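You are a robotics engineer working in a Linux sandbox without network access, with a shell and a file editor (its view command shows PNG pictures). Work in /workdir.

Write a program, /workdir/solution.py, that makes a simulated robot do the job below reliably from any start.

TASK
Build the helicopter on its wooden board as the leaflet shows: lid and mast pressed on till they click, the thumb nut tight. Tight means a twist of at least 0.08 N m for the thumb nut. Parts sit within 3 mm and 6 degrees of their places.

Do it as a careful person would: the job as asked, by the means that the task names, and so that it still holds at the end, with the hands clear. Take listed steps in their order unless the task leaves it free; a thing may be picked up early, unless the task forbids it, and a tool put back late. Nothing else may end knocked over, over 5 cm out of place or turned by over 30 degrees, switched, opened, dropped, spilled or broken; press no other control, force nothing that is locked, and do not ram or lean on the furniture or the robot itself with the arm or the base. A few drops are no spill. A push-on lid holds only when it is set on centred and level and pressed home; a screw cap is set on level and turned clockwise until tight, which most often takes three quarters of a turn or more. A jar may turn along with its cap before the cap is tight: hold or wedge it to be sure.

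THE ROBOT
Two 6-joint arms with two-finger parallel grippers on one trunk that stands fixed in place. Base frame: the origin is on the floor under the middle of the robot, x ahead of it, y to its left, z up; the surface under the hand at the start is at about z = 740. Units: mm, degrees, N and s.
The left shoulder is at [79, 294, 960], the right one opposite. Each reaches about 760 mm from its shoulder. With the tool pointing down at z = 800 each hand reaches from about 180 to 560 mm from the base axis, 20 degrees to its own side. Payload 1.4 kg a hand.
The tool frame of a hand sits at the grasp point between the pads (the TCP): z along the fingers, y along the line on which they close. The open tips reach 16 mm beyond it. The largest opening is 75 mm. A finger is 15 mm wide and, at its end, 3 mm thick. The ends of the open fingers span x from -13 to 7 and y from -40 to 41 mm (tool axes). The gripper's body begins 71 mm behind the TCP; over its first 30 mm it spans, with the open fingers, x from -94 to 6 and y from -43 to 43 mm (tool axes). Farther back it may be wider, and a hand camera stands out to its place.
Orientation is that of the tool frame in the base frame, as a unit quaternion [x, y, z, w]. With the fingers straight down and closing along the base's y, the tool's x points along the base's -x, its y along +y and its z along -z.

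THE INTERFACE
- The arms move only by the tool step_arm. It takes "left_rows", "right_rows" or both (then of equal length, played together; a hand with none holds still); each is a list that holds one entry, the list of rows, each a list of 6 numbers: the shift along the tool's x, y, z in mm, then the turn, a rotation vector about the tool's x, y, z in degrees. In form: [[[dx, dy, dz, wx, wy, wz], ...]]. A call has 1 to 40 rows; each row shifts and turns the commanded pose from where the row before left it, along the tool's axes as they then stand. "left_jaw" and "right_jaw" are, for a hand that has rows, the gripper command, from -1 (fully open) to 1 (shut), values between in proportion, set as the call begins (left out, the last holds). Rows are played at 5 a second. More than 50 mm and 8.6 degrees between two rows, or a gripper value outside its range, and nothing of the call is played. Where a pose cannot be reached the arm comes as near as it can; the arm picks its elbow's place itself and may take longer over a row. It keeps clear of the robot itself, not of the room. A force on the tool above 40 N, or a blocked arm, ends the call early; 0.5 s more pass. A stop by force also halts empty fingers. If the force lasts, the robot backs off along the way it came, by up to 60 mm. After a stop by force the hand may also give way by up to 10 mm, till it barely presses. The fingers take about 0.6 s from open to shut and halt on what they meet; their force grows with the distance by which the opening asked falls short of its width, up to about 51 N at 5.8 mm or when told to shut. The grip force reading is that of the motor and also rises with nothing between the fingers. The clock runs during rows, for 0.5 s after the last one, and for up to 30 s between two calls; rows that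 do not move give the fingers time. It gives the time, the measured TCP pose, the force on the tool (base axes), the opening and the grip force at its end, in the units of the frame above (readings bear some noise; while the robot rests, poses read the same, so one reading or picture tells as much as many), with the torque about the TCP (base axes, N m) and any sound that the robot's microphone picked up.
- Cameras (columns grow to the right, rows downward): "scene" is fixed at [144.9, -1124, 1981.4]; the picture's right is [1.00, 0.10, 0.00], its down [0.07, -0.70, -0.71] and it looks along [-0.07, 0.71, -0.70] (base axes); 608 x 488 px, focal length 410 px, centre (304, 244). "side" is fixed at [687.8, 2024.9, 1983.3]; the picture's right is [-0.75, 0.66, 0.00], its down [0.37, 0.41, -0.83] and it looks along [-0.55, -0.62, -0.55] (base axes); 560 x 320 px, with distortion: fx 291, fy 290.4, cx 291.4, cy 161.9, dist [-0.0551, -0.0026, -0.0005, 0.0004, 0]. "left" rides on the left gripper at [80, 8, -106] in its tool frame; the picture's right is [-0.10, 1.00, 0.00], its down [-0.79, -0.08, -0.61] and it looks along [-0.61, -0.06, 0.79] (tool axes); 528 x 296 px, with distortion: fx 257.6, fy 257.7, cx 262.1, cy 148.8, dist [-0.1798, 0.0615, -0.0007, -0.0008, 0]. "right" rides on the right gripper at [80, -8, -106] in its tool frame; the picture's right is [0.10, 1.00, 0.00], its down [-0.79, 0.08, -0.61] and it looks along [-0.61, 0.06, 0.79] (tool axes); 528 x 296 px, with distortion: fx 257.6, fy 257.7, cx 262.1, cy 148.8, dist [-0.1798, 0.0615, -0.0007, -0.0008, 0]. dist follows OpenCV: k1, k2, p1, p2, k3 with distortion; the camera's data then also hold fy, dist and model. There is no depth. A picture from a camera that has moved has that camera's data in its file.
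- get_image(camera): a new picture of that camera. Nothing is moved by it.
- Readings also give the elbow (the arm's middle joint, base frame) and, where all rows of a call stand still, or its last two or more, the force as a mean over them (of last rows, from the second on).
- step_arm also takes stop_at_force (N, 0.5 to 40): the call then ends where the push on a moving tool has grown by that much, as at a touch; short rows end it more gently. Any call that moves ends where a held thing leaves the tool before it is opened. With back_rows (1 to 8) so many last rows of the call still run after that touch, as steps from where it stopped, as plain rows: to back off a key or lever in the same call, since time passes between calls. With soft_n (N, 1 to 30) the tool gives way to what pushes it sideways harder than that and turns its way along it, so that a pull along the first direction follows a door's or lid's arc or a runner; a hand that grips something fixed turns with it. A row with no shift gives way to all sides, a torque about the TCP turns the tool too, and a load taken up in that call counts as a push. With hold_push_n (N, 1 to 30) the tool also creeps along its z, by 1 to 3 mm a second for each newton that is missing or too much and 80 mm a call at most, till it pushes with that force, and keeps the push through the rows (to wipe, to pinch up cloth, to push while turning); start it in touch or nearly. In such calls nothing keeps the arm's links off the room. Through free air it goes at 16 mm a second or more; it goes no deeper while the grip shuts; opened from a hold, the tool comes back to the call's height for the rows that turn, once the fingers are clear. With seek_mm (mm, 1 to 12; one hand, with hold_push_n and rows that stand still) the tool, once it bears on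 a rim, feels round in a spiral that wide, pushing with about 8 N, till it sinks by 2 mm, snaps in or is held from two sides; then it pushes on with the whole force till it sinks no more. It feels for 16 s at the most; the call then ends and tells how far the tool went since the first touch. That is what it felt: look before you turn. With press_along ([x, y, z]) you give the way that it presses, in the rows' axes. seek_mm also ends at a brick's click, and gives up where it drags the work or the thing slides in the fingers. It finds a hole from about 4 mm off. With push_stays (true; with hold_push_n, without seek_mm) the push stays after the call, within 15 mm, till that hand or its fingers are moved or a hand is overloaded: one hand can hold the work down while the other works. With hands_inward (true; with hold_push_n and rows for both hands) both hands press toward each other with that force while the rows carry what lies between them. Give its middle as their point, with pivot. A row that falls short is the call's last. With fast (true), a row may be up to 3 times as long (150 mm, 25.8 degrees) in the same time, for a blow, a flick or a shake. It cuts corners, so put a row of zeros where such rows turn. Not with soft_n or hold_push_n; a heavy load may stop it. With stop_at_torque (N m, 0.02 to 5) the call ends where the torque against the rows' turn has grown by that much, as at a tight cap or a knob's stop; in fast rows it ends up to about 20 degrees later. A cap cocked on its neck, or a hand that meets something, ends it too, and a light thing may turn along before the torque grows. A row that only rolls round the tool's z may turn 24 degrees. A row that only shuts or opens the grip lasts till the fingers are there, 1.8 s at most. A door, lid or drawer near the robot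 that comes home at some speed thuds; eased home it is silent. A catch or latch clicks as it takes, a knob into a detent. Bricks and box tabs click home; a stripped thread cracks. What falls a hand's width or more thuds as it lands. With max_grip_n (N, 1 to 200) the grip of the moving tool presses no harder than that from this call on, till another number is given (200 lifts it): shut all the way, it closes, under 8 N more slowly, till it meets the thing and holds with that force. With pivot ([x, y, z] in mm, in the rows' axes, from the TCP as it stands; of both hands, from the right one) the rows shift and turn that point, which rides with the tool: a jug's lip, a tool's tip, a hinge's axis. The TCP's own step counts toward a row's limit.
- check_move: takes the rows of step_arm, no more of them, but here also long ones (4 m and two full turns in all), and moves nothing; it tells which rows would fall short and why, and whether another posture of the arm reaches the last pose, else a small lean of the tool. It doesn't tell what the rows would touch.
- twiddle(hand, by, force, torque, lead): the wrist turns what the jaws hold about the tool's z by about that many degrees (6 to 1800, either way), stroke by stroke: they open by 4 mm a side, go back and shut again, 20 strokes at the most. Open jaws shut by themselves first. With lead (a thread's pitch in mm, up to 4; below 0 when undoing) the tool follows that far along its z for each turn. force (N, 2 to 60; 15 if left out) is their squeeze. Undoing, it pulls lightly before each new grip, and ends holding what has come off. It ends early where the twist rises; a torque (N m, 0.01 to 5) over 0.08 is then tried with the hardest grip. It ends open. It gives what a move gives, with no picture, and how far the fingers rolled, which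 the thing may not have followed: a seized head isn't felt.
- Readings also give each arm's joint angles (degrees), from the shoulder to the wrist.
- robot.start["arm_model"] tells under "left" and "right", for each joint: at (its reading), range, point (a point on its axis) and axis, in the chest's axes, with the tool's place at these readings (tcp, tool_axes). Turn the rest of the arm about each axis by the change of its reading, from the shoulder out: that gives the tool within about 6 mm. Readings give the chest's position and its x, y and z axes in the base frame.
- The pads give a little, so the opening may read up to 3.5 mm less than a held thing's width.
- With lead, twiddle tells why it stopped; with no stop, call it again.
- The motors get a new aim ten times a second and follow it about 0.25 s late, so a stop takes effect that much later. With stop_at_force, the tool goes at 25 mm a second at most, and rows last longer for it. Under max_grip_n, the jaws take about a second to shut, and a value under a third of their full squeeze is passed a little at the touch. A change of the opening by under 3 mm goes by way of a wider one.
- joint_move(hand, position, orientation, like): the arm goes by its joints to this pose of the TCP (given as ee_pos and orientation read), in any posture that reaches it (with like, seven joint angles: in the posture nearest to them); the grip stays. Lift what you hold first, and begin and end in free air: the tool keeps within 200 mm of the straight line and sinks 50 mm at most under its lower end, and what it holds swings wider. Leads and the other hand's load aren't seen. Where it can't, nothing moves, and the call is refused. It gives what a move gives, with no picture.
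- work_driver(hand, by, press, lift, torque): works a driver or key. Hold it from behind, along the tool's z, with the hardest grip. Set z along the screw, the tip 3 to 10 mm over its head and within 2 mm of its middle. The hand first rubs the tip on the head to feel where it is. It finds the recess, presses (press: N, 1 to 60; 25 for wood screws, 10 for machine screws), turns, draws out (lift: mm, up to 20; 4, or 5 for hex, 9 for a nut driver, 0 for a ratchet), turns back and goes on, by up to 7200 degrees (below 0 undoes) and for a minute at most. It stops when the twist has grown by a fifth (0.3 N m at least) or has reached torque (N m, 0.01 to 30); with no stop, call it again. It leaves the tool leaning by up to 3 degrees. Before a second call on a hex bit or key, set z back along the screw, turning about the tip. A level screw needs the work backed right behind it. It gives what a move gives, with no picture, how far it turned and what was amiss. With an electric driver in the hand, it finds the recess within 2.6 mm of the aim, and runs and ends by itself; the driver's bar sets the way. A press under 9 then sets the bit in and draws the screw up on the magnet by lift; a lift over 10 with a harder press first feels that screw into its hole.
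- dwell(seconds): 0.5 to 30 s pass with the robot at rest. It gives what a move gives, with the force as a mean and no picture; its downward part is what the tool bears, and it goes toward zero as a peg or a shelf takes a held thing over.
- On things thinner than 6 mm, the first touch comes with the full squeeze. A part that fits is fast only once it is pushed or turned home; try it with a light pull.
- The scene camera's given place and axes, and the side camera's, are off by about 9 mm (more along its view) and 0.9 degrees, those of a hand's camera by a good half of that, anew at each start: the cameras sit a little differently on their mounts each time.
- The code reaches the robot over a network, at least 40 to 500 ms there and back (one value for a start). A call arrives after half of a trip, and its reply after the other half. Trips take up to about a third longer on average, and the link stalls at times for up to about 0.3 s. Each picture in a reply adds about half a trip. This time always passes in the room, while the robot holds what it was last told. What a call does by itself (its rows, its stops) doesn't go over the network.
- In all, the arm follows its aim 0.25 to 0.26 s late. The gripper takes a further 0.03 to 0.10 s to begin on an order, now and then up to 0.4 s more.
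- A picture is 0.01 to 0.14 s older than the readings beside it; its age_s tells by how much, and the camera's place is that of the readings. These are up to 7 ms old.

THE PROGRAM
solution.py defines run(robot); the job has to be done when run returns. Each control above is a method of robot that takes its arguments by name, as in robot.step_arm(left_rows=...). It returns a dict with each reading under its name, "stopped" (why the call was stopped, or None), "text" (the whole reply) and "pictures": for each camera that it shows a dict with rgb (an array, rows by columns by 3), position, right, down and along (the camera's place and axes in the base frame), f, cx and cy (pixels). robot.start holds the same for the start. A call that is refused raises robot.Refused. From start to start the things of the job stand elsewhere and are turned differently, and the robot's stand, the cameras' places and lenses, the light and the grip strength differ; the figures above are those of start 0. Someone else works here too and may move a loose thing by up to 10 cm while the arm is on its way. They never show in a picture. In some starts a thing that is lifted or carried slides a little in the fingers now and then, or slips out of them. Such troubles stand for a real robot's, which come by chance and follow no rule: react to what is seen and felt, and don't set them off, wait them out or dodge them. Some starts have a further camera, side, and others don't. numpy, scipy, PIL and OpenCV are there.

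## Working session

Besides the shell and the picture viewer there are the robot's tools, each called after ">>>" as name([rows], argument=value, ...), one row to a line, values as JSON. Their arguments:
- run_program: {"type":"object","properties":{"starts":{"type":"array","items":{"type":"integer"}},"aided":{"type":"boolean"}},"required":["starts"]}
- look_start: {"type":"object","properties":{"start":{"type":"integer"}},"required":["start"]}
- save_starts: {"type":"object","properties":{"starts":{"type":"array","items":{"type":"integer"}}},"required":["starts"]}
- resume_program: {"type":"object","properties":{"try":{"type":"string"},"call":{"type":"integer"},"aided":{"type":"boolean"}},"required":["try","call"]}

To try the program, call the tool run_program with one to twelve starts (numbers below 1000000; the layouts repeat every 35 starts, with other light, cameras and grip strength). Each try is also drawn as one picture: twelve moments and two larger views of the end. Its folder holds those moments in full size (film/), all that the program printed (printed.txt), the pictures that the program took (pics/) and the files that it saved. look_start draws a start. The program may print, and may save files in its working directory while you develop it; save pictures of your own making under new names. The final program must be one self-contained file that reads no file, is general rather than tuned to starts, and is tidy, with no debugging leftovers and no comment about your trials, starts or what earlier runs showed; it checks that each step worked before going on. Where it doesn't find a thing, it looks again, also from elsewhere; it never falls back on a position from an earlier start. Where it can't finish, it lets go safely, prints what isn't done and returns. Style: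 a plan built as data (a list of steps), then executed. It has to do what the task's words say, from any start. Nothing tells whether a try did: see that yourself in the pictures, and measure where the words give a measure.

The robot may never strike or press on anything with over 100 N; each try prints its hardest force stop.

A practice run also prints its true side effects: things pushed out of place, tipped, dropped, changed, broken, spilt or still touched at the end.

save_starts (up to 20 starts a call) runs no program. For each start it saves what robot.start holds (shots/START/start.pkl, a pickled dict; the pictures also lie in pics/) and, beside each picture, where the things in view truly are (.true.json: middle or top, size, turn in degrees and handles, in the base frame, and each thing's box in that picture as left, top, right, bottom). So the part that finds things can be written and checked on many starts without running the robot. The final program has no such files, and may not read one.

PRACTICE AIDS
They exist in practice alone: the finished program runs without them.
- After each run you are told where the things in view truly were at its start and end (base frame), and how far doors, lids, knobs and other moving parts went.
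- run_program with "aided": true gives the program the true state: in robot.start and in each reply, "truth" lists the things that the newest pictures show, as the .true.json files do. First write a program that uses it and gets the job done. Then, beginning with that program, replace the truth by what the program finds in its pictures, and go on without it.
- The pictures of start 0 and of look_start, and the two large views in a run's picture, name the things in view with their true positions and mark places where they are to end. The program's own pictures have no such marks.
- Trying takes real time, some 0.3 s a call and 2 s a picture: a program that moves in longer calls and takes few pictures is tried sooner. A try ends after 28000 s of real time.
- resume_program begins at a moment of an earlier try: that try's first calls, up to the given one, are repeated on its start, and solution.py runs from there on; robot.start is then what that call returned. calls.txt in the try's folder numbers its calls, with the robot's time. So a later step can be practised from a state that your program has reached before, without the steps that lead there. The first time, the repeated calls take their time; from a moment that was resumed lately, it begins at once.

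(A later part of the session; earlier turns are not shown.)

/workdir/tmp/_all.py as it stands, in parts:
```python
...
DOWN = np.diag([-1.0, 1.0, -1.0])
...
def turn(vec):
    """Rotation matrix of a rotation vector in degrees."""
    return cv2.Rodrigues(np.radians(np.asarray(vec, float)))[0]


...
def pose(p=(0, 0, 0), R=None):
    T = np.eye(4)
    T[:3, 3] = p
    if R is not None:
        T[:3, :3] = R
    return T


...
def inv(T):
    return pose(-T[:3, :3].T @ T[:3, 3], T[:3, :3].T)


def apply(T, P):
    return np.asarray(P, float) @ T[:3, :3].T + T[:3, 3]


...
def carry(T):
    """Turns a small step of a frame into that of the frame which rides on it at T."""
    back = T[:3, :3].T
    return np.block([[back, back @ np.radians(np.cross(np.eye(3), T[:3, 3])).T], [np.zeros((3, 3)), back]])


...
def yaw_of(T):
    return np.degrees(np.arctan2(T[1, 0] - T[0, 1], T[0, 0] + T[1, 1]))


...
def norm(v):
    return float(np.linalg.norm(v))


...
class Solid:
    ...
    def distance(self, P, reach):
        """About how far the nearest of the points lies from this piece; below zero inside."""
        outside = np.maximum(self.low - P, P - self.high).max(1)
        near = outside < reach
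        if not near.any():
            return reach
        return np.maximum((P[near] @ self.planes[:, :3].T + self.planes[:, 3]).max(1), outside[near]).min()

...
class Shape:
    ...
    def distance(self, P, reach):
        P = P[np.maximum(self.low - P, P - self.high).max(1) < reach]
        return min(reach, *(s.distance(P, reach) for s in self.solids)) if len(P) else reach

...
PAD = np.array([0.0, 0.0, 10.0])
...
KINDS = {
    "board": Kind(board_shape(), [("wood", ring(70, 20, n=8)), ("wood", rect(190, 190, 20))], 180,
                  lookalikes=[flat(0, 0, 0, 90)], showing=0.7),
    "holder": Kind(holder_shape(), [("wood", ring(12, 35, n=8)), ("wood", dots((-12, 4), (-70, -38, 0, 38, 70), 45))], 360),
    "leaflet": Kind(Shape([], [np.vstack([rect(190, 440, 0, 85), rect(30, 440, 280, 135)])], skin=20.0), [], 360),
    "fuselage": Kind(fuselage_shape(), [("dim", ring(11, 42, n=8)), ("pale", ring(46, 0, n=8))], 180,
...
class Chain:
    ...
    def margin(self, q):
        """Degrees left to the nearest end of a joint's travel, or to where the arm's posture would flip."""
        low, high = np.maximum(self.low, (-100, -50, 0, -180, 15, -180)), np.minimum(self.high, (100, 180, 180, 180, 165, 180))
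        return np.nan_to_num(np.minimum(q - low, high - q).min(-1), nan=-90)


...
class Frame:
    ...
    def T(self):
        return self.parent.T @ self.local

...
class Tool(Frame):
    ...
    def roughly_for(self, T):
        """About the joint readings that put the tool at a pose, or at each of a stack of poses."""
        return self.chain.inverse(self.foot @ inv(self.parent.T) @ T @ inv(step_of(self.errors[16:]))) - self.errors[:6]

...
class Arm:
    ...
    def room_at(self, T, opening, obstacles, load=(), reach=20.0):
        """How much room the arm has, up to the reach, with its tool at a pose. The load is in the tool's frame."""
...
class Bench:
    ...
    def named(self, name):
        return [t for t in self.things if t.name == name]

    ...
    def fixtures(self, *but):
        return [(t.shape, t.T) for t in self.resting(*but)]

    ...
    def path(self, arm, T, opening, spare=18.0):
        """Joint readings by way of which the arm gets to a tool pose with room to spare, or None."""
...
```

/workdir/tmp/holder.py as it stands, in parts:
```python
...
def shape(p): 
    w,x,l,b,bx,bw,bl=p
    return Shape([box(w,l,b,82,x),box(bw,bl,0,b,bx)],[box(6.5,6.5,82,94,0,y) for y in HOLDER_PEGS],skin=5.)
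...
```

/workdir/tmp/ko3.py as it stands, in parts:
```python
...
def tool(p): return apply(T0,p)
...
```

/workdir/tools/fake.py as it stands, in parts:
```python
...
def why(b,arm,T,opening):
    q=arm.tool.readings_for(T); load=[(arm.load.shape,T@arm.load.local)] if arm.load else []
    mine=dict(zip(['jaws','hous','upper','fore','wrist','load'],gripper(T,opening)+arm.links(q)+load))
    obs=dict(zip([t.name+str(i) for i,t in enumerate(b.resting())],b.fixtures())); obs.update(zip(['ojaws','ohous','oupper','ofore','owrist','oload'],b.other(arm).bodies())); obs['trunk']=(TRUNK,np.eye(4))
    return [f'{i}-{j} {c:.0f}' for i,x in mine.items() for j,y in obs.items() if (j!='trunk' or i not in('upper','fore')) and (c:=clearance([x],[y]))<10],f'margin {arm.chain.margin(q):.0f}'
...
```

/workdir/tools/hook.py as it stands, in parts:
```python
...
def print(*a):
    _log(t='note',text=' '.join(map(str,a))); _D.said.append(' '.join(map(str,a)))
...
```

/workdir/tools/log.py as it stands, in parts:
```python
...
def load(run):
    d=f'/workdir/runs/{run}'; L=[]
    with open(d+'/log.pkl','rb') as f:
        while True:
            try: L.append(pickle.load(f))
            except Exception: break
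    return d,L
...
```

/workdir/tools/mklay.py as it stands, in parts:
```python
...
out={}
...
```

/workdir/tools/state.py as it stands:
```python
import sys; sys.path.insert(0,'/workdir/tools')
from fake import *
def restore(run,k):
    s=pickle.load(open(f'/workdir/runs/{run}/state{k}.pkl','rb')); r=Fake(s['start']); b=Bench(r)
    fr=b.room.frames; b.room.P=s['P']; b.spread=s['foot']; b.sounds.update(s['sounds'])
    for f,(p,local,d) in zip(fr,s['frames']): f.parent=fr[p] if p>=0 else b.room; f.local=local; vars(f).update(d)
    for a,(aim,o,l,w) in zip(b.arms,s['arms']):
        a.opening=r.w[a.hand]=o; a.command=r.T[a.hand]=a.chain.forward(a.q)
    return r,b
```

View /workdir/tmp/m.png

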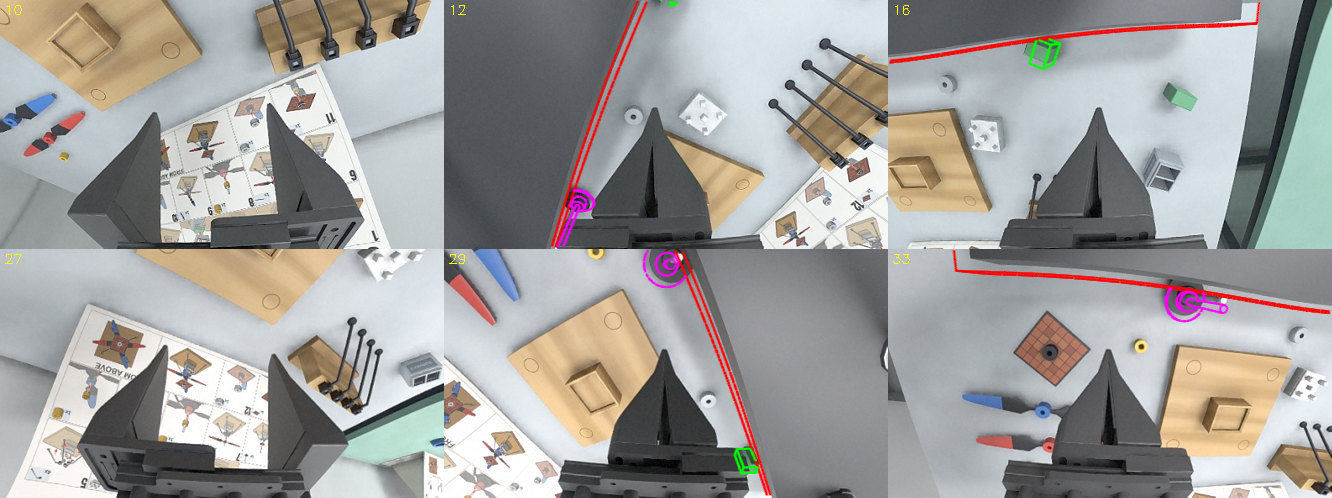

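```bash
cd /workdir; export OMP_NUM_THREADS=1 OPENBLAS_NUM_THREADS=1; cat > tmp/slides.py <<'EOF'
import sys; sys.path.insert(0,'/workdir/tools')
from log import *
for d in sorted(sum((glob.glob(f'/workdir/runs/{a}*') for a in sys.argv[1:]),[])):
    r=os.path.basename(d); d,L=load(r); out=[]; prev={}
    for e in L:
        if e['t']!='look': continue
        k=int(e['hand']=='right'); T,_,w,_,_=e['arms'][k]
        for i in e['wanted'][:1]:
            fs=[f for f in L if f['t']=='fit' and f['n']==e['n'] and f['i']==i]
            if not fs: continue
            n,TT,_,_=e['things'][i]; pad=apply(inv(TT)@T,PAD)
            if KINDS[n].shape.distance(pad[None],20)>8 or w>58 or not hasattr(KINDS[n],'width') or np.abs(KINDS[n].width-w).min()>3: continue
            big=max(norm((carry(pose(KINDS[n].shape.middle))@f['step'])[:3]) for f in fs)
            if fs[0]['ok'] is not True or big>2.5 or fs[0]['match']<0.36:
                out.append(f"{e['call']}{n[:4]}:"+'/'.join(f"{f['match']:.2f}" for f in fs)+f" d{big:.0f} r{norm(fs[-1]['step'][3:]):.0f}")
    print(r,*out,sep='  ')
EOF
python tmp/slides.py 018 020; sed -n '/^class Fit/,$p' src/c_vision.py
```

```text
018_start35
018_start37
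018_start38  49fuse:0.41 d3 r1
018_start39  66fuse:0.52 d3 r0
018_start44  177lid:0.22/0.55 d7 r1
018_start47
018_start59
018_start64  522spac:0.33 d3 r0  525spac:0.30 d2 r0  530spac:0.33 d1 r0  533spac:0.62 d4 r0
020_start103
020_start71
020_start73
020_start74
020_start77  49fuse:0.28/0.57 d14 r6  161lid:0.24/0.62 d7 r7
020_start82
020_start84  136fuse:0.25/0.40 d11 r5  138fuse:0.41 d5 r1  164fuse:0.51 d3 r1
020_start88  319leg:0.44 d3 r1  371leg:0.43 d4 r2  549blue:0.50 d3 r1
020_start90
020_start91  464red :0.39 d3 r4
020_start94
020_start97
class Fit:
    """Where a picture puts a shape, how well it matches there, and what that tells about the expected pose."""

    def __init__(self, view, shape, expected, doubt, screens=(), start=None):
        self.T = search(view, shape, expected, doubt, screens) if start is None else start
        self.expected = inv(view.T) @ expected
        self.info, self.pull, self.match, self.seen = np.zeros((6, 6)), np.zeros(6), 0.0, 0
        for reach in (2.5, 2.0, 1.5):
            edges = Edges(view, shape, self.T, screens)
            if len(edges.P) < 6:
                return
            edges.measure(reach)
            for width in np.linspace(0.7 * reach, 0.45 * reach, 3):
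                r, w = edges.residuals(width)
                w = 3.0 * w * min(1, 14 / max(w.sum(), 1))
                J = np.einsum("ni,nij->nj", edges.normal, edges.slope)
                self.info = J.T @ (J * w[:, None])
                self.pull = J.T @ (w * r) + self.info @ gap(expected, self.T)
                step = doubt @ np.linalg.solve(np.eye(6) + self.info @ doubt, self.pull)
                self.T = expected @ step_of(step)
                edges.put(self.T)
        self.match, self.seen = edges.residuals(1.0)[1].mean(), len(edges.P)
        self.surprise = step @ np.linalg.solve(doubt + 1e-6 * np.eye(6), step)
        # An outline may be drawn a little wide or narrow, so its size tells little about its distance.
        sight = np.r_[edges.P.mean(0) - (inv(self.T) @ view.T)[:3, 3], 0, 0, 0]
        along = self.info @ sight
        share = along / (sight @ along + edges.uv.var(0).sum())
        self.info, self.pull = self.info - np.outer(share, along), self.pull - share * (sight @ self.pull)
```

```bash
cd /workdir; export OMP_NUM_THREADS=1 OPENBLAS_NUM_THREADS=1; cat > tmp/t82.py <<'EOF'
import sys; sys.path.insert(0,'/workdir/tools')
from state import *
r,b=restore('020_start82',1)
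t=[t for t in b.named('cell') if t.T[0,3]>700][0]; arm=b.arms[0]; print(t.T[:3,3],yaw_of(t.T), b.holder.T[:3,3], yaw_of(b.holder.T),b.leaflet.T[:3,3],yaw_of(b.leaflet.T),arm.tool.errors[:10],arm.tool.parent.T[:3,3])
fx=[f for f in b.fixtures(t)]
rows=[]; near=np.sign(apply(inv(t.T),arm.chain.point[0])[1])
for heading,lean,roll,y,z in itertools.product(range(-45,0,5),range(54,76,2),range(-30,31,6),(6,10,13),(44,47)):
    R=turn((0,0,heading))@turn((0,-lean,0))@DOWN@turn((0,0,roll))
    pad=apply(t.T,(0,near*y,z)); T=pose(pad-R@PAD,R)
    m=arm.chain.margin(arm.tool.roughly_for(T))
    if m<2: continue
    room=arm.room_at(T,50,fx,reach=10)
    if room>2:
        c=t.T[:3,:3].T@R[:,1]
        rows.append((abs(np.degrees(np.arcsin(c[2]))),np.degrees(np.arctan(c[1]/c[0])),heading,lean,roll,y,z,m,room,arm.room_at(T,50,[(t.shape,t.T)],reach=10)))
rows=np.array(sorted(rows,key=lambda r:r[0]+abs(r[1])/3)); print(len(rows)); print(rows[:16].round(0))
R=turn((0,0,-34))@turn((0,-64,0))@DOWN@turn((0,0,12)); T=pose(apply(t.T,(0,near*10,47))-R@PAD,R); print(why(b,arm,T,50))
EOF
python tmp/t82.py
```

```text
[753.51  38.31 740.07] 97.64784208618208 [549.14 107.25 739.97] -156.65423951897688 [ 746. -240.  740.] 6.000000000000001 [ 0.2   0.06 -0.18  0.74  0.79  0.88  0.07 -0.07  0.34  1.45] [ 57.2  305.23 922.08]
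69
[[  0. -43. -35.  64.   0.  13.  44.   7.   2.   3.]
 [  0. -43. -35.  64.   0.  13.  47.   8.   2.   3.]
 [  5. -40. -30.  64.   6.  10.  44.  11.   3.   3.]
 [  5. -40. -30.  64.   6.  10.  47.  12.   3.   4.]
 [  5. -45. -35.  64.   6.  13.  44.  11.   3.   2.]
 [  5. -45. -35.  64.   6.  13.  47.  12.   6.   3.]
 [ 11. -38. -25.  64.  12.   6.  47.   7.   3.   4.]
 [ 11. -43. -30.  62.  12.  13.  44.   8.   7.   2.]
 [ 11. -43. -30.  62.  12.  13.  47.   9.   8.   3.]
 [ 11. -43. -30.  64.  12.   6.  47.   3.   5.   3.]
 [ 11. -43. -30.  64.  12.  10.  47.  14.   5.   3.]
 [ 11. -43. -30.  64.  12.  13.  47.  18.   5.   3.]
 [ 11. -48. -35.  64.  12.  10.  47.   9.   3.   2.]
 [ 11. -48. -35.  64.  12.  13.  47.  15.   5.   2.]
 [ 16. -41. -25.  62.  18.  10.  44.   3.   6.   3.]
 [ 16. -41. -25.  62.  18.  10.  47.   4.   7.   4.]]
(['jaws-cell10 2', 'hous-cell12 5'], 'margin 11')
```

```bash
cd /workdir; export OMP_NUM_THREADS=1 OPENBLAS_NUM_THREADS=1; python tools/log.py 020_start91 430 470 cfmn | cut -c1-170 | grep -v "^ *miss" | tail -34; python tools/log.py 020_start103 168 178 cn | cut -c1-230;  python tools/log.py 020_start73 438 447 fn | cut -c1-170
```

```text
440 r 4 p 414.8 -19.7 937.4 lag 0.0 -2.3 -1.8 0.6d F 0 0 1 w 24.8  
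441 r 4 p 415.4 -19.6 928.5 lag 0.6 -2.3 -1.7 0.7d F -0 -1 1 w 24.8  
442 r 4 p 415.5 -20.1 918.9 lag 0.7 -2.9 -2.2 0.6d F -0 -0 1 w 24.8  
443 r 4 p 415.3 -19.8 910.0 lag 0.5 -2.7 -2.1 0.6d F -1 1 1 w 24.8  
444 r 4 p 415.9 -20.2 901.1 lag 1.1 -3.2 -2.0 0.6d F -2 0 1 w 24.8  
445 r 4 p 415.9 -20.0 892.5 lag 1.1 -3.1 -1.6 0.7d F -1 0 1 w 24.8  
446   r red rotor6 True m0.66 n152 s2 step -0.2 -0.1 1.1 0.2 0.1 -0.1 sig 0.9 0.8 1.0 0.6 0.6 1.3
447   l red rotor6 True m0.57 n242 s1 step -0.0 0.0 0.4 0.6 0.2 -0.0 sig 0.9 1.0 1.1 0.6 0.5 0.5
448 r 4 p 416.5 -19.8 891.4 lag 1.7 -2.9 -2.7 0.7d F -1 -0 0 w 30.7  
449 r 9 p 425.3 -41.9 927.7 lag 2.5 -2.8 -3.3 0.7d F -3 -2 -1 w 30.7  
450   r red rotor6 False m0.26 n222 s11 step 1.0 0.2 2.6 -0.5 1.3 9.2 sig 1.1 1.1 4.6 1.5 1.5 3.0
450   r leg16 False m0.27 n47 s0 step 0.5 -0.0 0.1 0.0 0.1 -0.0 sig 0.9 1.0 1.0 0.4 0.3 0.5
451   l red rotor6 True m0.59 n281 s22 step 0.4 0.4 0.6 -0.3 -1.3 13.9 sig 1.1 1.2 4.6 1.5 1.5 3.0
452 r 22 p 377.3 -85.7 931.0 lag 0.7 -3.6 -4.2 0.9d F 1 1 0 w 74.6  
453   r red rotor6 True m0.59 n274 s5 step 1.2 -0.9 -0.1 3.9 1.3 16.8 sig 2.3 2.3 13.5 4.5 4.5 9.0
454   l red rotor6 True m0.60 n256 s1 step -0.5 1.6 0.0 0.1 -0.1 0.0 sig 1.1 2.0 1.2 0.8 0.6 1.2
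454 ## Trouble: the red rotor does not sit in its place.
454 ## plan red rotor right cost 1.7 drop 6 tilt 43 pad [ 0.  0. 11.] relay None cpu 1
455 l 18 p 296.1 447.2 1005.2 lag -2.0 1.2 1.6 0.7d F 2 2 1 w 74.9  
456 r 14 p 410.5 -51.3 923.7 lag 0.7 -1.4 -1.5 0.6d F -3 -1 -1 w 37.6  
457   r red rotor6 True m0.42 n280 s2 step -1.0 -1.1 0.4 -0.0 -0.1 0.0 sig 1.1 1.0 1.0 0.7 0.5 0.7
458 r 5 p 411.8 -31.8 904.3 lag 0.6 -2.0 -2.5 0.1d F -2 -1 1 w 37.6  
459   r red rotor6 True m0.36 n251 s1 step -0.4 -0.6 0.3 -0.1 0.0 0.2 sig 1.0 0.9 0.9 0.6 0.4 0.6
460 r 3 p 412.2 -23.4 896.7 lag 0.2 -1.5 -2.6 0.5d F -2 -2 -0 w 37.6  
461 r 2 p 414.6 -19.4 894.5 lag 1.3 -1.3 -1.0 0.1d F -0 -0 1 w 37.6  
462 r 2 p 414.2 -19.4 893.7 lag 1.4 -1.1 -1.1 0.2d F 2 -2 1 w 37.6  
463 r 4 p 414.6 -19.3 893.7 lag 1.8 -1.0 -1.1 0.2d F 1 0 -0 w 24.8  
464   r red rotor6 True m0.39 n219 s17 step -2.5 1.6 0.1 -3.5 -1.0 0.3 sig 1.2 1.0 1.2 1.2 1.4 5.1
465 r 19 p 412.4 -19.6 898.5 lag 1.5 -2.1 -3.9 0.5d F 3 2 0 w 24.8  
466   r red rotor6 True m0.41 n237 s5 step -1.2 0.9 -0.7 -1.0 -0.3 0.2 sig 1.1 1.0 0.9 0.7 0.6 1.4
467 r 3 p 412.3 -19.8 900.6 lag 1.8 -1.4 -2.9 0.4d F 2 2 -0 w 24.8  
468   r red rotor6 True m0.44 n238 s3 step -0.9 0.3 -0.4 -0.7 -0.4 -0.5 sig 1.0 1.0 0.9 0.6 0.6 1.4
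469 r 3 p 412.5 -20.5 900.7 lag 2.6 -1.9 -2.9 0.5d F 2 3 -0 w 24.8  
470 r 4 p 412.1 -20.0 900.9 lag 2.2 -1.4 -2.7 0.4d F 2 2 -1 w 30.7  
168 r 2 p 285.6 -13.6 760.7 lag -0.5 0.5 1.2 0.3d F -1 -2 1 w 59.6  
169 r 4 p 286.4 -13.7 759.9 lag 0.3 0.4 0.4 0.3d F -2 -2 1 w 45.1  
170 r 7 p 288.4 -13.0 781.4 lag 1.6 1.0 -2.0 0.5d F -0 1 -1 w 45.1  
171 ## plan lid right cost -3.5 drop 0 tilt 0 pad [-0. -0. 11.] relay None cpu 0
172 r 33 p 471.5 -156.5 879.6 lag 1.2 -0.2 0.3 0.5d F -3 -2 -1 w 45.1  
174 l 28 p 311.3 -113.5 1008.3 lag 31.8 41.5 70.0 10.5d F -0 -0 1 w 75.1   left hand out of reach, approached as far as the arm can: row 23 (row 23: the arm would meet the other arm; short by 17.
174 ## Trouble: the left arm was stopped: row 23 (row 23: the arm would meet the other arm; short by 17.0 mm and 2.0 degrees).
174 ## plan lid right cost -3.3 drop 0 tilt 0 pad [ 0.  0. 11.] relay None cpu 0
175 r 40 p 472.6 -162.8 893.8 lag 6.4 -1.8 13.3 5.4d F 0 0 0 w 45.1  
176 r 4 p 466.9 -160.4 880.8 lag 0.7 0.6 0.3 0.5d F -2 -1 -0 w 45.1  
178 l 7 p 341.2 -157.3 913.0 lag 1.8 -2.5 -1.3 0.3d F -1 3 -0 w 75.1  
439   r mast5 True m0.59 n308 s1 step -0.3 -0.2 1.2 0.3 -0.8 -0.0 sig 1.2 1.1 3.1 1.5 1.5 0.5
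440   l mast5 True m0.58 n302 s0 step -0.1 -0.1 -0.3 -0.2 0.3 0.0 sig 1.0 1.0 1.2 0.5 0.6 0.5
440 ## 8 mast ok t=922 pics=167 cpu=162
440 ## plan red rotor right cost 2.7 drop 3 tilt 32 pad [ 0.  0. 19.] relay None cpu 0
442   r red rotor6 False m0.07 n362 s3 step -1.0 -0.2 0.0 -0.0 0.3 0.6 sig 1.1 0.9 1.0 0.3 0.3 0.5
443 ## Trouble: the red rotor is not where it was.
445   r red rotor6 False m0.06 n338 s2 step 1.0 0.2 -0.5 -0.0 -0.0 0.1 sig 1.0 0.8 1.2 0.3 0.4 0.5
445 ## plan red rotor right cost 2.7 drop 0 tilt 40 pad [ 0.  0. 19.] relay None cpu 0
447   r red rotor6 True m0.45 n391 s0 step 1.2 0.4 -0.0 -0.0 0.0 0.1 sig 2.3 1.5 1.5 0.4 0.4 0.6
```

```bash
cd /workdir && ls && wc -l src/*.py && free -m && cat tools/ed.py && cat tools/build.py
```

```text
old
pics
runs
shots
solution.py
src
start0
tmp
tools
    99 src/a_geom.py
   143 src/b_shape.py
   187 src/c_vision.py
   186 src/d_parts.py
    88 src/e_kin.py
   171 src/f_world.py
   181 src/g_arm.py
   198 src/h_bench.py
   271 src/i_route.py
   221 src/j_find.py
   462 src/k_skills.py
    59 src/l_main.py
  2266 total
               total        used        free      shared  buff/cache   available
Mem:            3984         361        3410          13         443        3623
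Swap:              0           0           0
def sub(path, a, b, n=1):
    path='/workdir/'+path; s=open(path).read()
    assert a in s, (path,a)
    open(path,'w').write(s.replace(a,b) if n==0 else s.replace(a,b,n))
def between(path, a, b, new):
    """replace from start of a up to (not including) b; b=None: to the end"""
    path='/workdir/'+path; s=open(path).read()
    i=s.index(a); j=len(s) if b is None else s.index(b,i+1)
    open(path,'w').write(s[:i]+new+s[j:])
"""build.py            -> clean solution.py
   build.py dev [LAST=n] [RESUME=path] [TRUTH=1] [extra.py]"""
import sys,glob
src=''.join(open(f).read() for f in sorted(glob.glob('/workdir/src/*.py'))).rstrip()+'\n'
if sys.argv[1:]:
    o=dict(LAST='99',RESUME='',TRUTH='0',CAP='1700'); o.update(a.split('=') for a in sys.argv[2:] if '=' in a)
    src+=f"\n\nLAST={o['LAST']}; RESUME={o['RESUME']!r}; TRUTH={o['TRUTH']}; CAP={o['CAP']}\n"+open('/workdir/tools/hook.py').read()
    for f in sys.argv[2:]:
        if f.endswith('.py'): src+='\n\n'+open(f).read()
open('/workdir/solution.py','w').write(src)
compile(src,'solution.py','exec'); print(len(src.splitlines()),'lines')
```

```bash
cd /workdir && cat src/j_find.py
```

```text
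# ---------------------------------------------------------------- finding things

HUES = {"red": (-10, 10), "orange": (6, 23), "wood": (22, 40), "yellow": (35, 60), "green": (110, 150), "blue": (205, 235)}
SEARCHED = np.array([[165.0, -660.0], [850.0, 660.0]])
CLUTTER = (Shape([], [box(1000, 1600, 0, 125, 660)], skin=50.0), pose(TABLE * UP))  # where things not yet found may stand
HINTED, FOUND, SURE = 0.36, 0.49, 0.58  # how well a shape matches a picture


def table_grid(stride, area=SEARCHED):
    return np.mgrid[area[0, 0]:area[1, 0]:stride, area[0, 1]:area[1, 1]:stride, TABLE:TABLE + 1].reshape(3, -1).T


class Scan:
    """A picture, made ready for a search for things that stand on the table."""

    def __init__(self, view, screens):
        self.view, self.screens, self.open = view, [], np.ones(view.rgb.shape[:2], bool)
        low, high = view.rgb.min(2), view.rgb.max(2)
        white = np.median(view.rgb[(low > 0.8 * high) & (high >= np.percentile(high, 55)) | (high == high.max())], axis=0)
        hue, saturation, value = cv2.split(cv2.cvtColor((view.rgb / white).astype(np.float32), cv2.COLOR_RGB2HSV))
        self.colours = {name: (np.abs(wrap(hue - (a + b) / 2)) < (b - a) / 2) & (saturation > 0.28) & (value > 0.22)
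                        for name, (a, b) in HUES.items()}
        busy, pale = cv2.GaussianBlur(view.edge_map(0).max(0), (0, 0), 7) > 0.025, (saturation < 0.2) & (value > 0.42)
        self.colours.update(pale=pale, light=pale & busy & (value > 0.6), dim=(saturation < 0.3) & busy & (value < 0.9),
                            dark=(saturation < 0.45) & (value < 0.5))
        self.cover(screens)

    def cover(self, screens):
        """Leaves out what lies behind the screens."""
        view = self.view
        pixels = np.mgrid[1:view.size[1]:3, 1:view.size[0]:3][::-1].transpose(1, 2, 0)
        hidden = view.hidden(view.on_plane(pixels, TABLE + 2), screens).reshape(pixels.shape[:2]).astype(np.uint8)
        self.open &= cv2.resize(cv2.dilate(hidden, np.ones((3, 3))), tuple(view.size), interpolation=cv2.INTER_NEAREST) == 0
        self.screens += screens

    def pixels(self, P):
        """The columns and rows of points, and which of them show."""
        uv = self.view.project(P)
        u, v = np.moveaxis(np.clip(uv + 0.5, 0, self.view.size - 1).astype(np.int32), -1, 0)
        return u, v, self.view.inside(uv) & self.open[v, u]

    def colour_share(self, marks, places, R):
        """For a thing at each of the places, the least share of any of its marks that has the right colour."""
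        shares = [np.ones(len(places))]
        for colour, points in marks:
            u, v, shown = self.pixels(places[:, None] + points @ R.T)
            shares.append(np.where(shown, self.colours[colour][v, u], 0.55).mean(1))
        return np.min(shares, axis=0)

    def edge_strength(self, kind, places, R, reach):
        """For a thing at each of the places, how clear the edges on its top are, and which of them show."""
        P, tangent = kind.shape.P[kind.probes] @ R.T, kind.shape.tangent[kind.probes] @ R.T
        u, v, shown = self.pixels(places[:, None] + P)
        middles = places[:, None] + P.mean(0)
        C, run = apply(inv(self.view.T), middles), tangent @ self.view.T[:3, :3]
        run = run[:, :2] - run[:, 2:] * C[..., :2] / C[..., 2:]
        layer = np.round(np.arctan2(run[..., 0], -run[..., 1]) * 8 / np.pi).astype(int) % 8
        return self.view.edge_map(reach)[layer, v, u], shown

    def proposals(self, kind):
        """The few poses on the table at which the picture looks most like a kind of thing."""
        radius = np.linalg.norm(kind.shape.corners[:, :2], axis=1).max()
        stride, reach = (2.0, 0) if radius < 15 else (3.0, 1) if radius < 70 else (5.0, 2)
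        places = table_grid(stride)
        places = places[self.view.inside(self.view.project(places))]
        places = places[self.colour_share(kind.marks[:1], places, np.eye(3)) > 0.7]
        rows = [np.zeros((0, 4))]
        for yaw in np.linspace(0, kind.period, int(np.radians(kind.period) * radius / stride / 1.4) + 1, endpoint=False):
            R = turn((0, 0, yaw))
            share = self.colour_share(kind.marks[1:], places, R)
            strength, shown = self.edge_strength(kind, places[share > 0.58], R, reach)
            scores = np.where(shown, strength, 0.1).mean(1) + 0.1 * share[share > 0.58]
            rows.append(np.c_[scores, places[share > 0.58, :2], np.full(len(scores), yaw)])
        rows = np.vstack(rows)
        for _ in range(4):
            if len(rows):
                _, x, y, yaw = rows[rows[:, 0].argmax()]
                yield flat(x, y, TABLE, yaw)
                alike = np.abs(wrap(rows[:, 3] - yaw, kind.period or 360)) < 30
                rows = rows[~alike | (np.hypot(rows[:, 1] - x, rows[:, 2] - y) > 15)]

    def verify(self, kind, T, slant):
        """Fits a proposal, given how far the camera may be slanted."""
        sight = np.r_[kind.shape.middle - (inv(T) @ self.view.T)[:3, 3], 0, 0, 0]
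        doubt = np.diag([2.0, 2.0, 1.0, 1 + slant, 1 + slant, 3.0]) ** 2 + np.outer(sight, sight) * (0.015 + 0.015 * slant) ** 2
        fit = Fit(self.view, kind.shape, T, doubt, self.screens)
        place, R = fit.T[None, :3, 3], fit.T[:3, :3]
        if self.edge_strength(kind, place, R, 0)[1].mean() < kind.showing or self.colour_share(kind.marks, place, R) < 0.6 or fit.seen < 20:
            fit.match = 0.0
        return T, fit

    def finds(self, kind, slant):
        """The proposals with their fits, the best first. Each is tried against the turned pose that looks almost the same."""
        tried = [max((self.verify(kind, T @ other, slant) for other in (np.eye(4), *kind.lookalikes)), key=lambda pair: pair[1].match)
                 for T in self.proposals(kind)]
        return sorted((pair for pair in tried if pair[1].match > HINTED), key=lambda pair: -pair[1].match)

    def sheet_scores(self, places, yaw):
        """How much brighter than its surroundings the leaflet's rim would be at each of the places."""
        light, sides = cv2.GaussianBlur(np.log(self.view.rgb.min(2) + 20), (0, 0), 1), []
        for inset in (6, -8):
            rim = [(210 - inset) * side * Y + height * SHEET_UP for side in (1, -1) for height in range(15, 200, 30)]
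            rim += [y * Y + inset * SHEET_UP for y in range(-195, 196, 30)]
            u, v, shown = self.pixels(places[:, None] + apply(flat(0, 0, 2, yaw), rim))
            sides.append(np.where(shown, light[v, u], np.nan))
        return np.nan_to_num(np.clip(sides[0] - sides[1], -0.15, 0.15)).mean(1)


def overlap(shape, T, thing):
    """Whether a shape at a pose would be where a thing is."""
    D = inv(T) @ thing.T
    return min(shape.distance(apply(D, [thing.shape.middle]), 10), thing.shape.distance(apply(inv(D), [shape.middle]), 10)) < 6


def accept(bench, arm, name, T, fit):
    """Takes a find for one of the things of that name, unless it contradicts better ones."""
    ousted = [t for t in bench.resting(bench.leaflet) if overlap(KINDS[name].shape, T, t)]
    peers = [t for t in bench.unsure(name) if t.match < fit.match]
    if not peers or any(t.built or t.match >= fit.match for t in ousted):
        return
    thing = min(peers, key=lambda t: (t not in ousted, t.match, not t.known or norm(t.T[:3, 3] - T[:3, 3]) > 130, t.known))
    for other in ousted:
        other.known, other.match = False, 0.0
    thing.lies_at(T, 60, 10)
    thing.take_in(arm.camera, fit)
    thing.oriented = name != "mast"


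def discover(bench, arm):
    """Takes a picture, and searches it for the things whose places are not sure."""
    bench.look(arm)
    view, names = arm.view, [name for name, kind in KINDS.items() if kind.marks and bench.unsure(name)]
    scan = Scan(view, bench.robot_screens(arm, arm.tool.T, arm.opening))
    covered = [t for t in bench.things if t is bench.leaflet or t.parent is bench.holder]
    for name in names:
        view.T = arm.camera.T
        sure = [t for t in bench.resting(*covered) if t.built or t.match >= SURE]
        scan.cover([(t.shape, t.T, 1.0) for t in sure])
        covered += sure
        slant = np.sqrt(np.diag(arm.camera.doubt(bench.room))[3:].min())
        pegs = tuple(round(t.local[1, 3], 1) for t in bench.things if t.parent is bench.holder)
        for T, fit in scan.finds(rack(pegs) if name == "holder" else KINDS[name], slant):
            if fit.match >= FOUND:
                accept(bench, arm, name, T, fit)
            else:
                bench.hints[name].append((fit.match, *T[:3, 3]))
    view.T = arm.camera.T
    return scan


def find(bench, thing):
    """Looks for a thing: where it was last, where pictures have hinted at it, and then all over the table."""
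    spots = [thing.T[:3, 3]] * (2 if thing.T[2, 3] else 0) + [np.array(hint[1:]) for hint in sorted(bench.hints.pop(thing.name, []))[:-4:-1]]
    middle = (spots + [SEARCHED.mean(0)])[0][:2]
    spots += sorted(table_grid(200, SEARCHED + [[90, 160], [0, 0]]), key=lambda spot: norm(spot[:2] - middle))
    for spot in spots:
        spot = np.r_[spot[:2], TABLE]
        for arm in sorted(bench.arms, key=lambda arm: -arm.outward * spot[1]):
            if not arm.load and bench.watch(arm, spot, [], arm.view.T[:3, 2], [CLUTTER], (275, 340, 400, 470), (34, 48, 62)):
                discover(bench, arm)
                break
        if thing.match > HINTED:
            return
    raise Trouble(f"the {thing.name} is nowhere to be seen")


def orient(bench, mast):
    """Finds how the mast's square socket is turned, which shows only from low down."""
    socket = apply(mast.T, (0, 0, 8))
    for arm in sorted(bench.arms, key=lambda arm: -arm.outward * socket[1]):
        if not arm.load and bench.watch(arm, socket, [mast], np.zeros(3), [], (150, 185, 225, 275, 340), (8, 14, 20, 26)):
            if not bench.look(arm, mast)[0]:
                mast.match = 0.0
                raise Trouble("the mast is not where it was")
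            arm.view.T, screens = arm.camera.T, bench.screens(arm, mast, arm.tool.T, arm.opening)
            poses = [mast.T @ flat(0, 0, 0, yaw) for yaw in range(-45, 45, 9)]
            fits = [Fit(arm.view, MAST_FOOT, T, np.diag([0.5, 0.5, 0.5, 0.3, 0.3, 4]) ** 2, screens, T) for T in poses]
            mast.rename(flat(0, 0, 0, yaw_of(inv(mast.T) @ max(fits, key=lambda fit: fit.match).T)))
            break
    mast.oriented = True


# Where a left tool stands to look over its half of the table: x, y, z, heading, and lean away from the shoulder.
OUTLOOKS = [(340, 130, 960, -25, 0), (430, 80, 940, -25, 12), (215, 130, 935, -60, -10), (440, 300, 960, 0, 8),
            (225, 300, 940, 0, -16), (370, 470, 955, 15, 3), (190, 460, 940, 55, -12)]


def outlook(arm, x, y, z, heading, lean):
    return pose((x, y * arm.outward, z), turn((0, 0, heading * arm.outward)) @ turn((0, -lean, 0)) @ DOWN)


def survey(bench, _step):
    """Looks over the table with both hands' cameras, and finds all things."""
    scans = []
    for arm in bench.arms:
        bench.park(arm)
        bench.learn_mount(arm)
    for arm in bench.arms:
        for number, place in enumerate(OUTLOOKS):
            opening = WIDEST if number < 2 else 0
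            path = bench.path(arm, outlook(arm, *place), opening)
            if path:
                bench.follow(arm, path, opening)
                if opening:
                    bench.learn_mount(arm)
                scans.append(discover(bench, arm))
        bench.park(arm)
    places, yaws = table_grid(8, np.array([[450, -400], [880, 300]])), range(-14, 15, 2)
    scores = np.array([sum(scan.sheet_scores(places, yaw) for scan in scans if scan.view.T[0, 2] > 0.4) for yaw in yaws])
    yaw, place = np.unravel_index(scores.argmax(), scores.shape)
    bench.leaflet.lies_at(flat(*places[place], yaws[yaw]), 0, 0)
    for thing in bench.things:
        if thing.kind.marks and thing.match < HINTED:
            with contextlib.suppress(Trouble):
                find(bench, thing)
    if not bench.board.known:
        raise Trouble("the board is not found")
    bench.note_spread()
    return True
```

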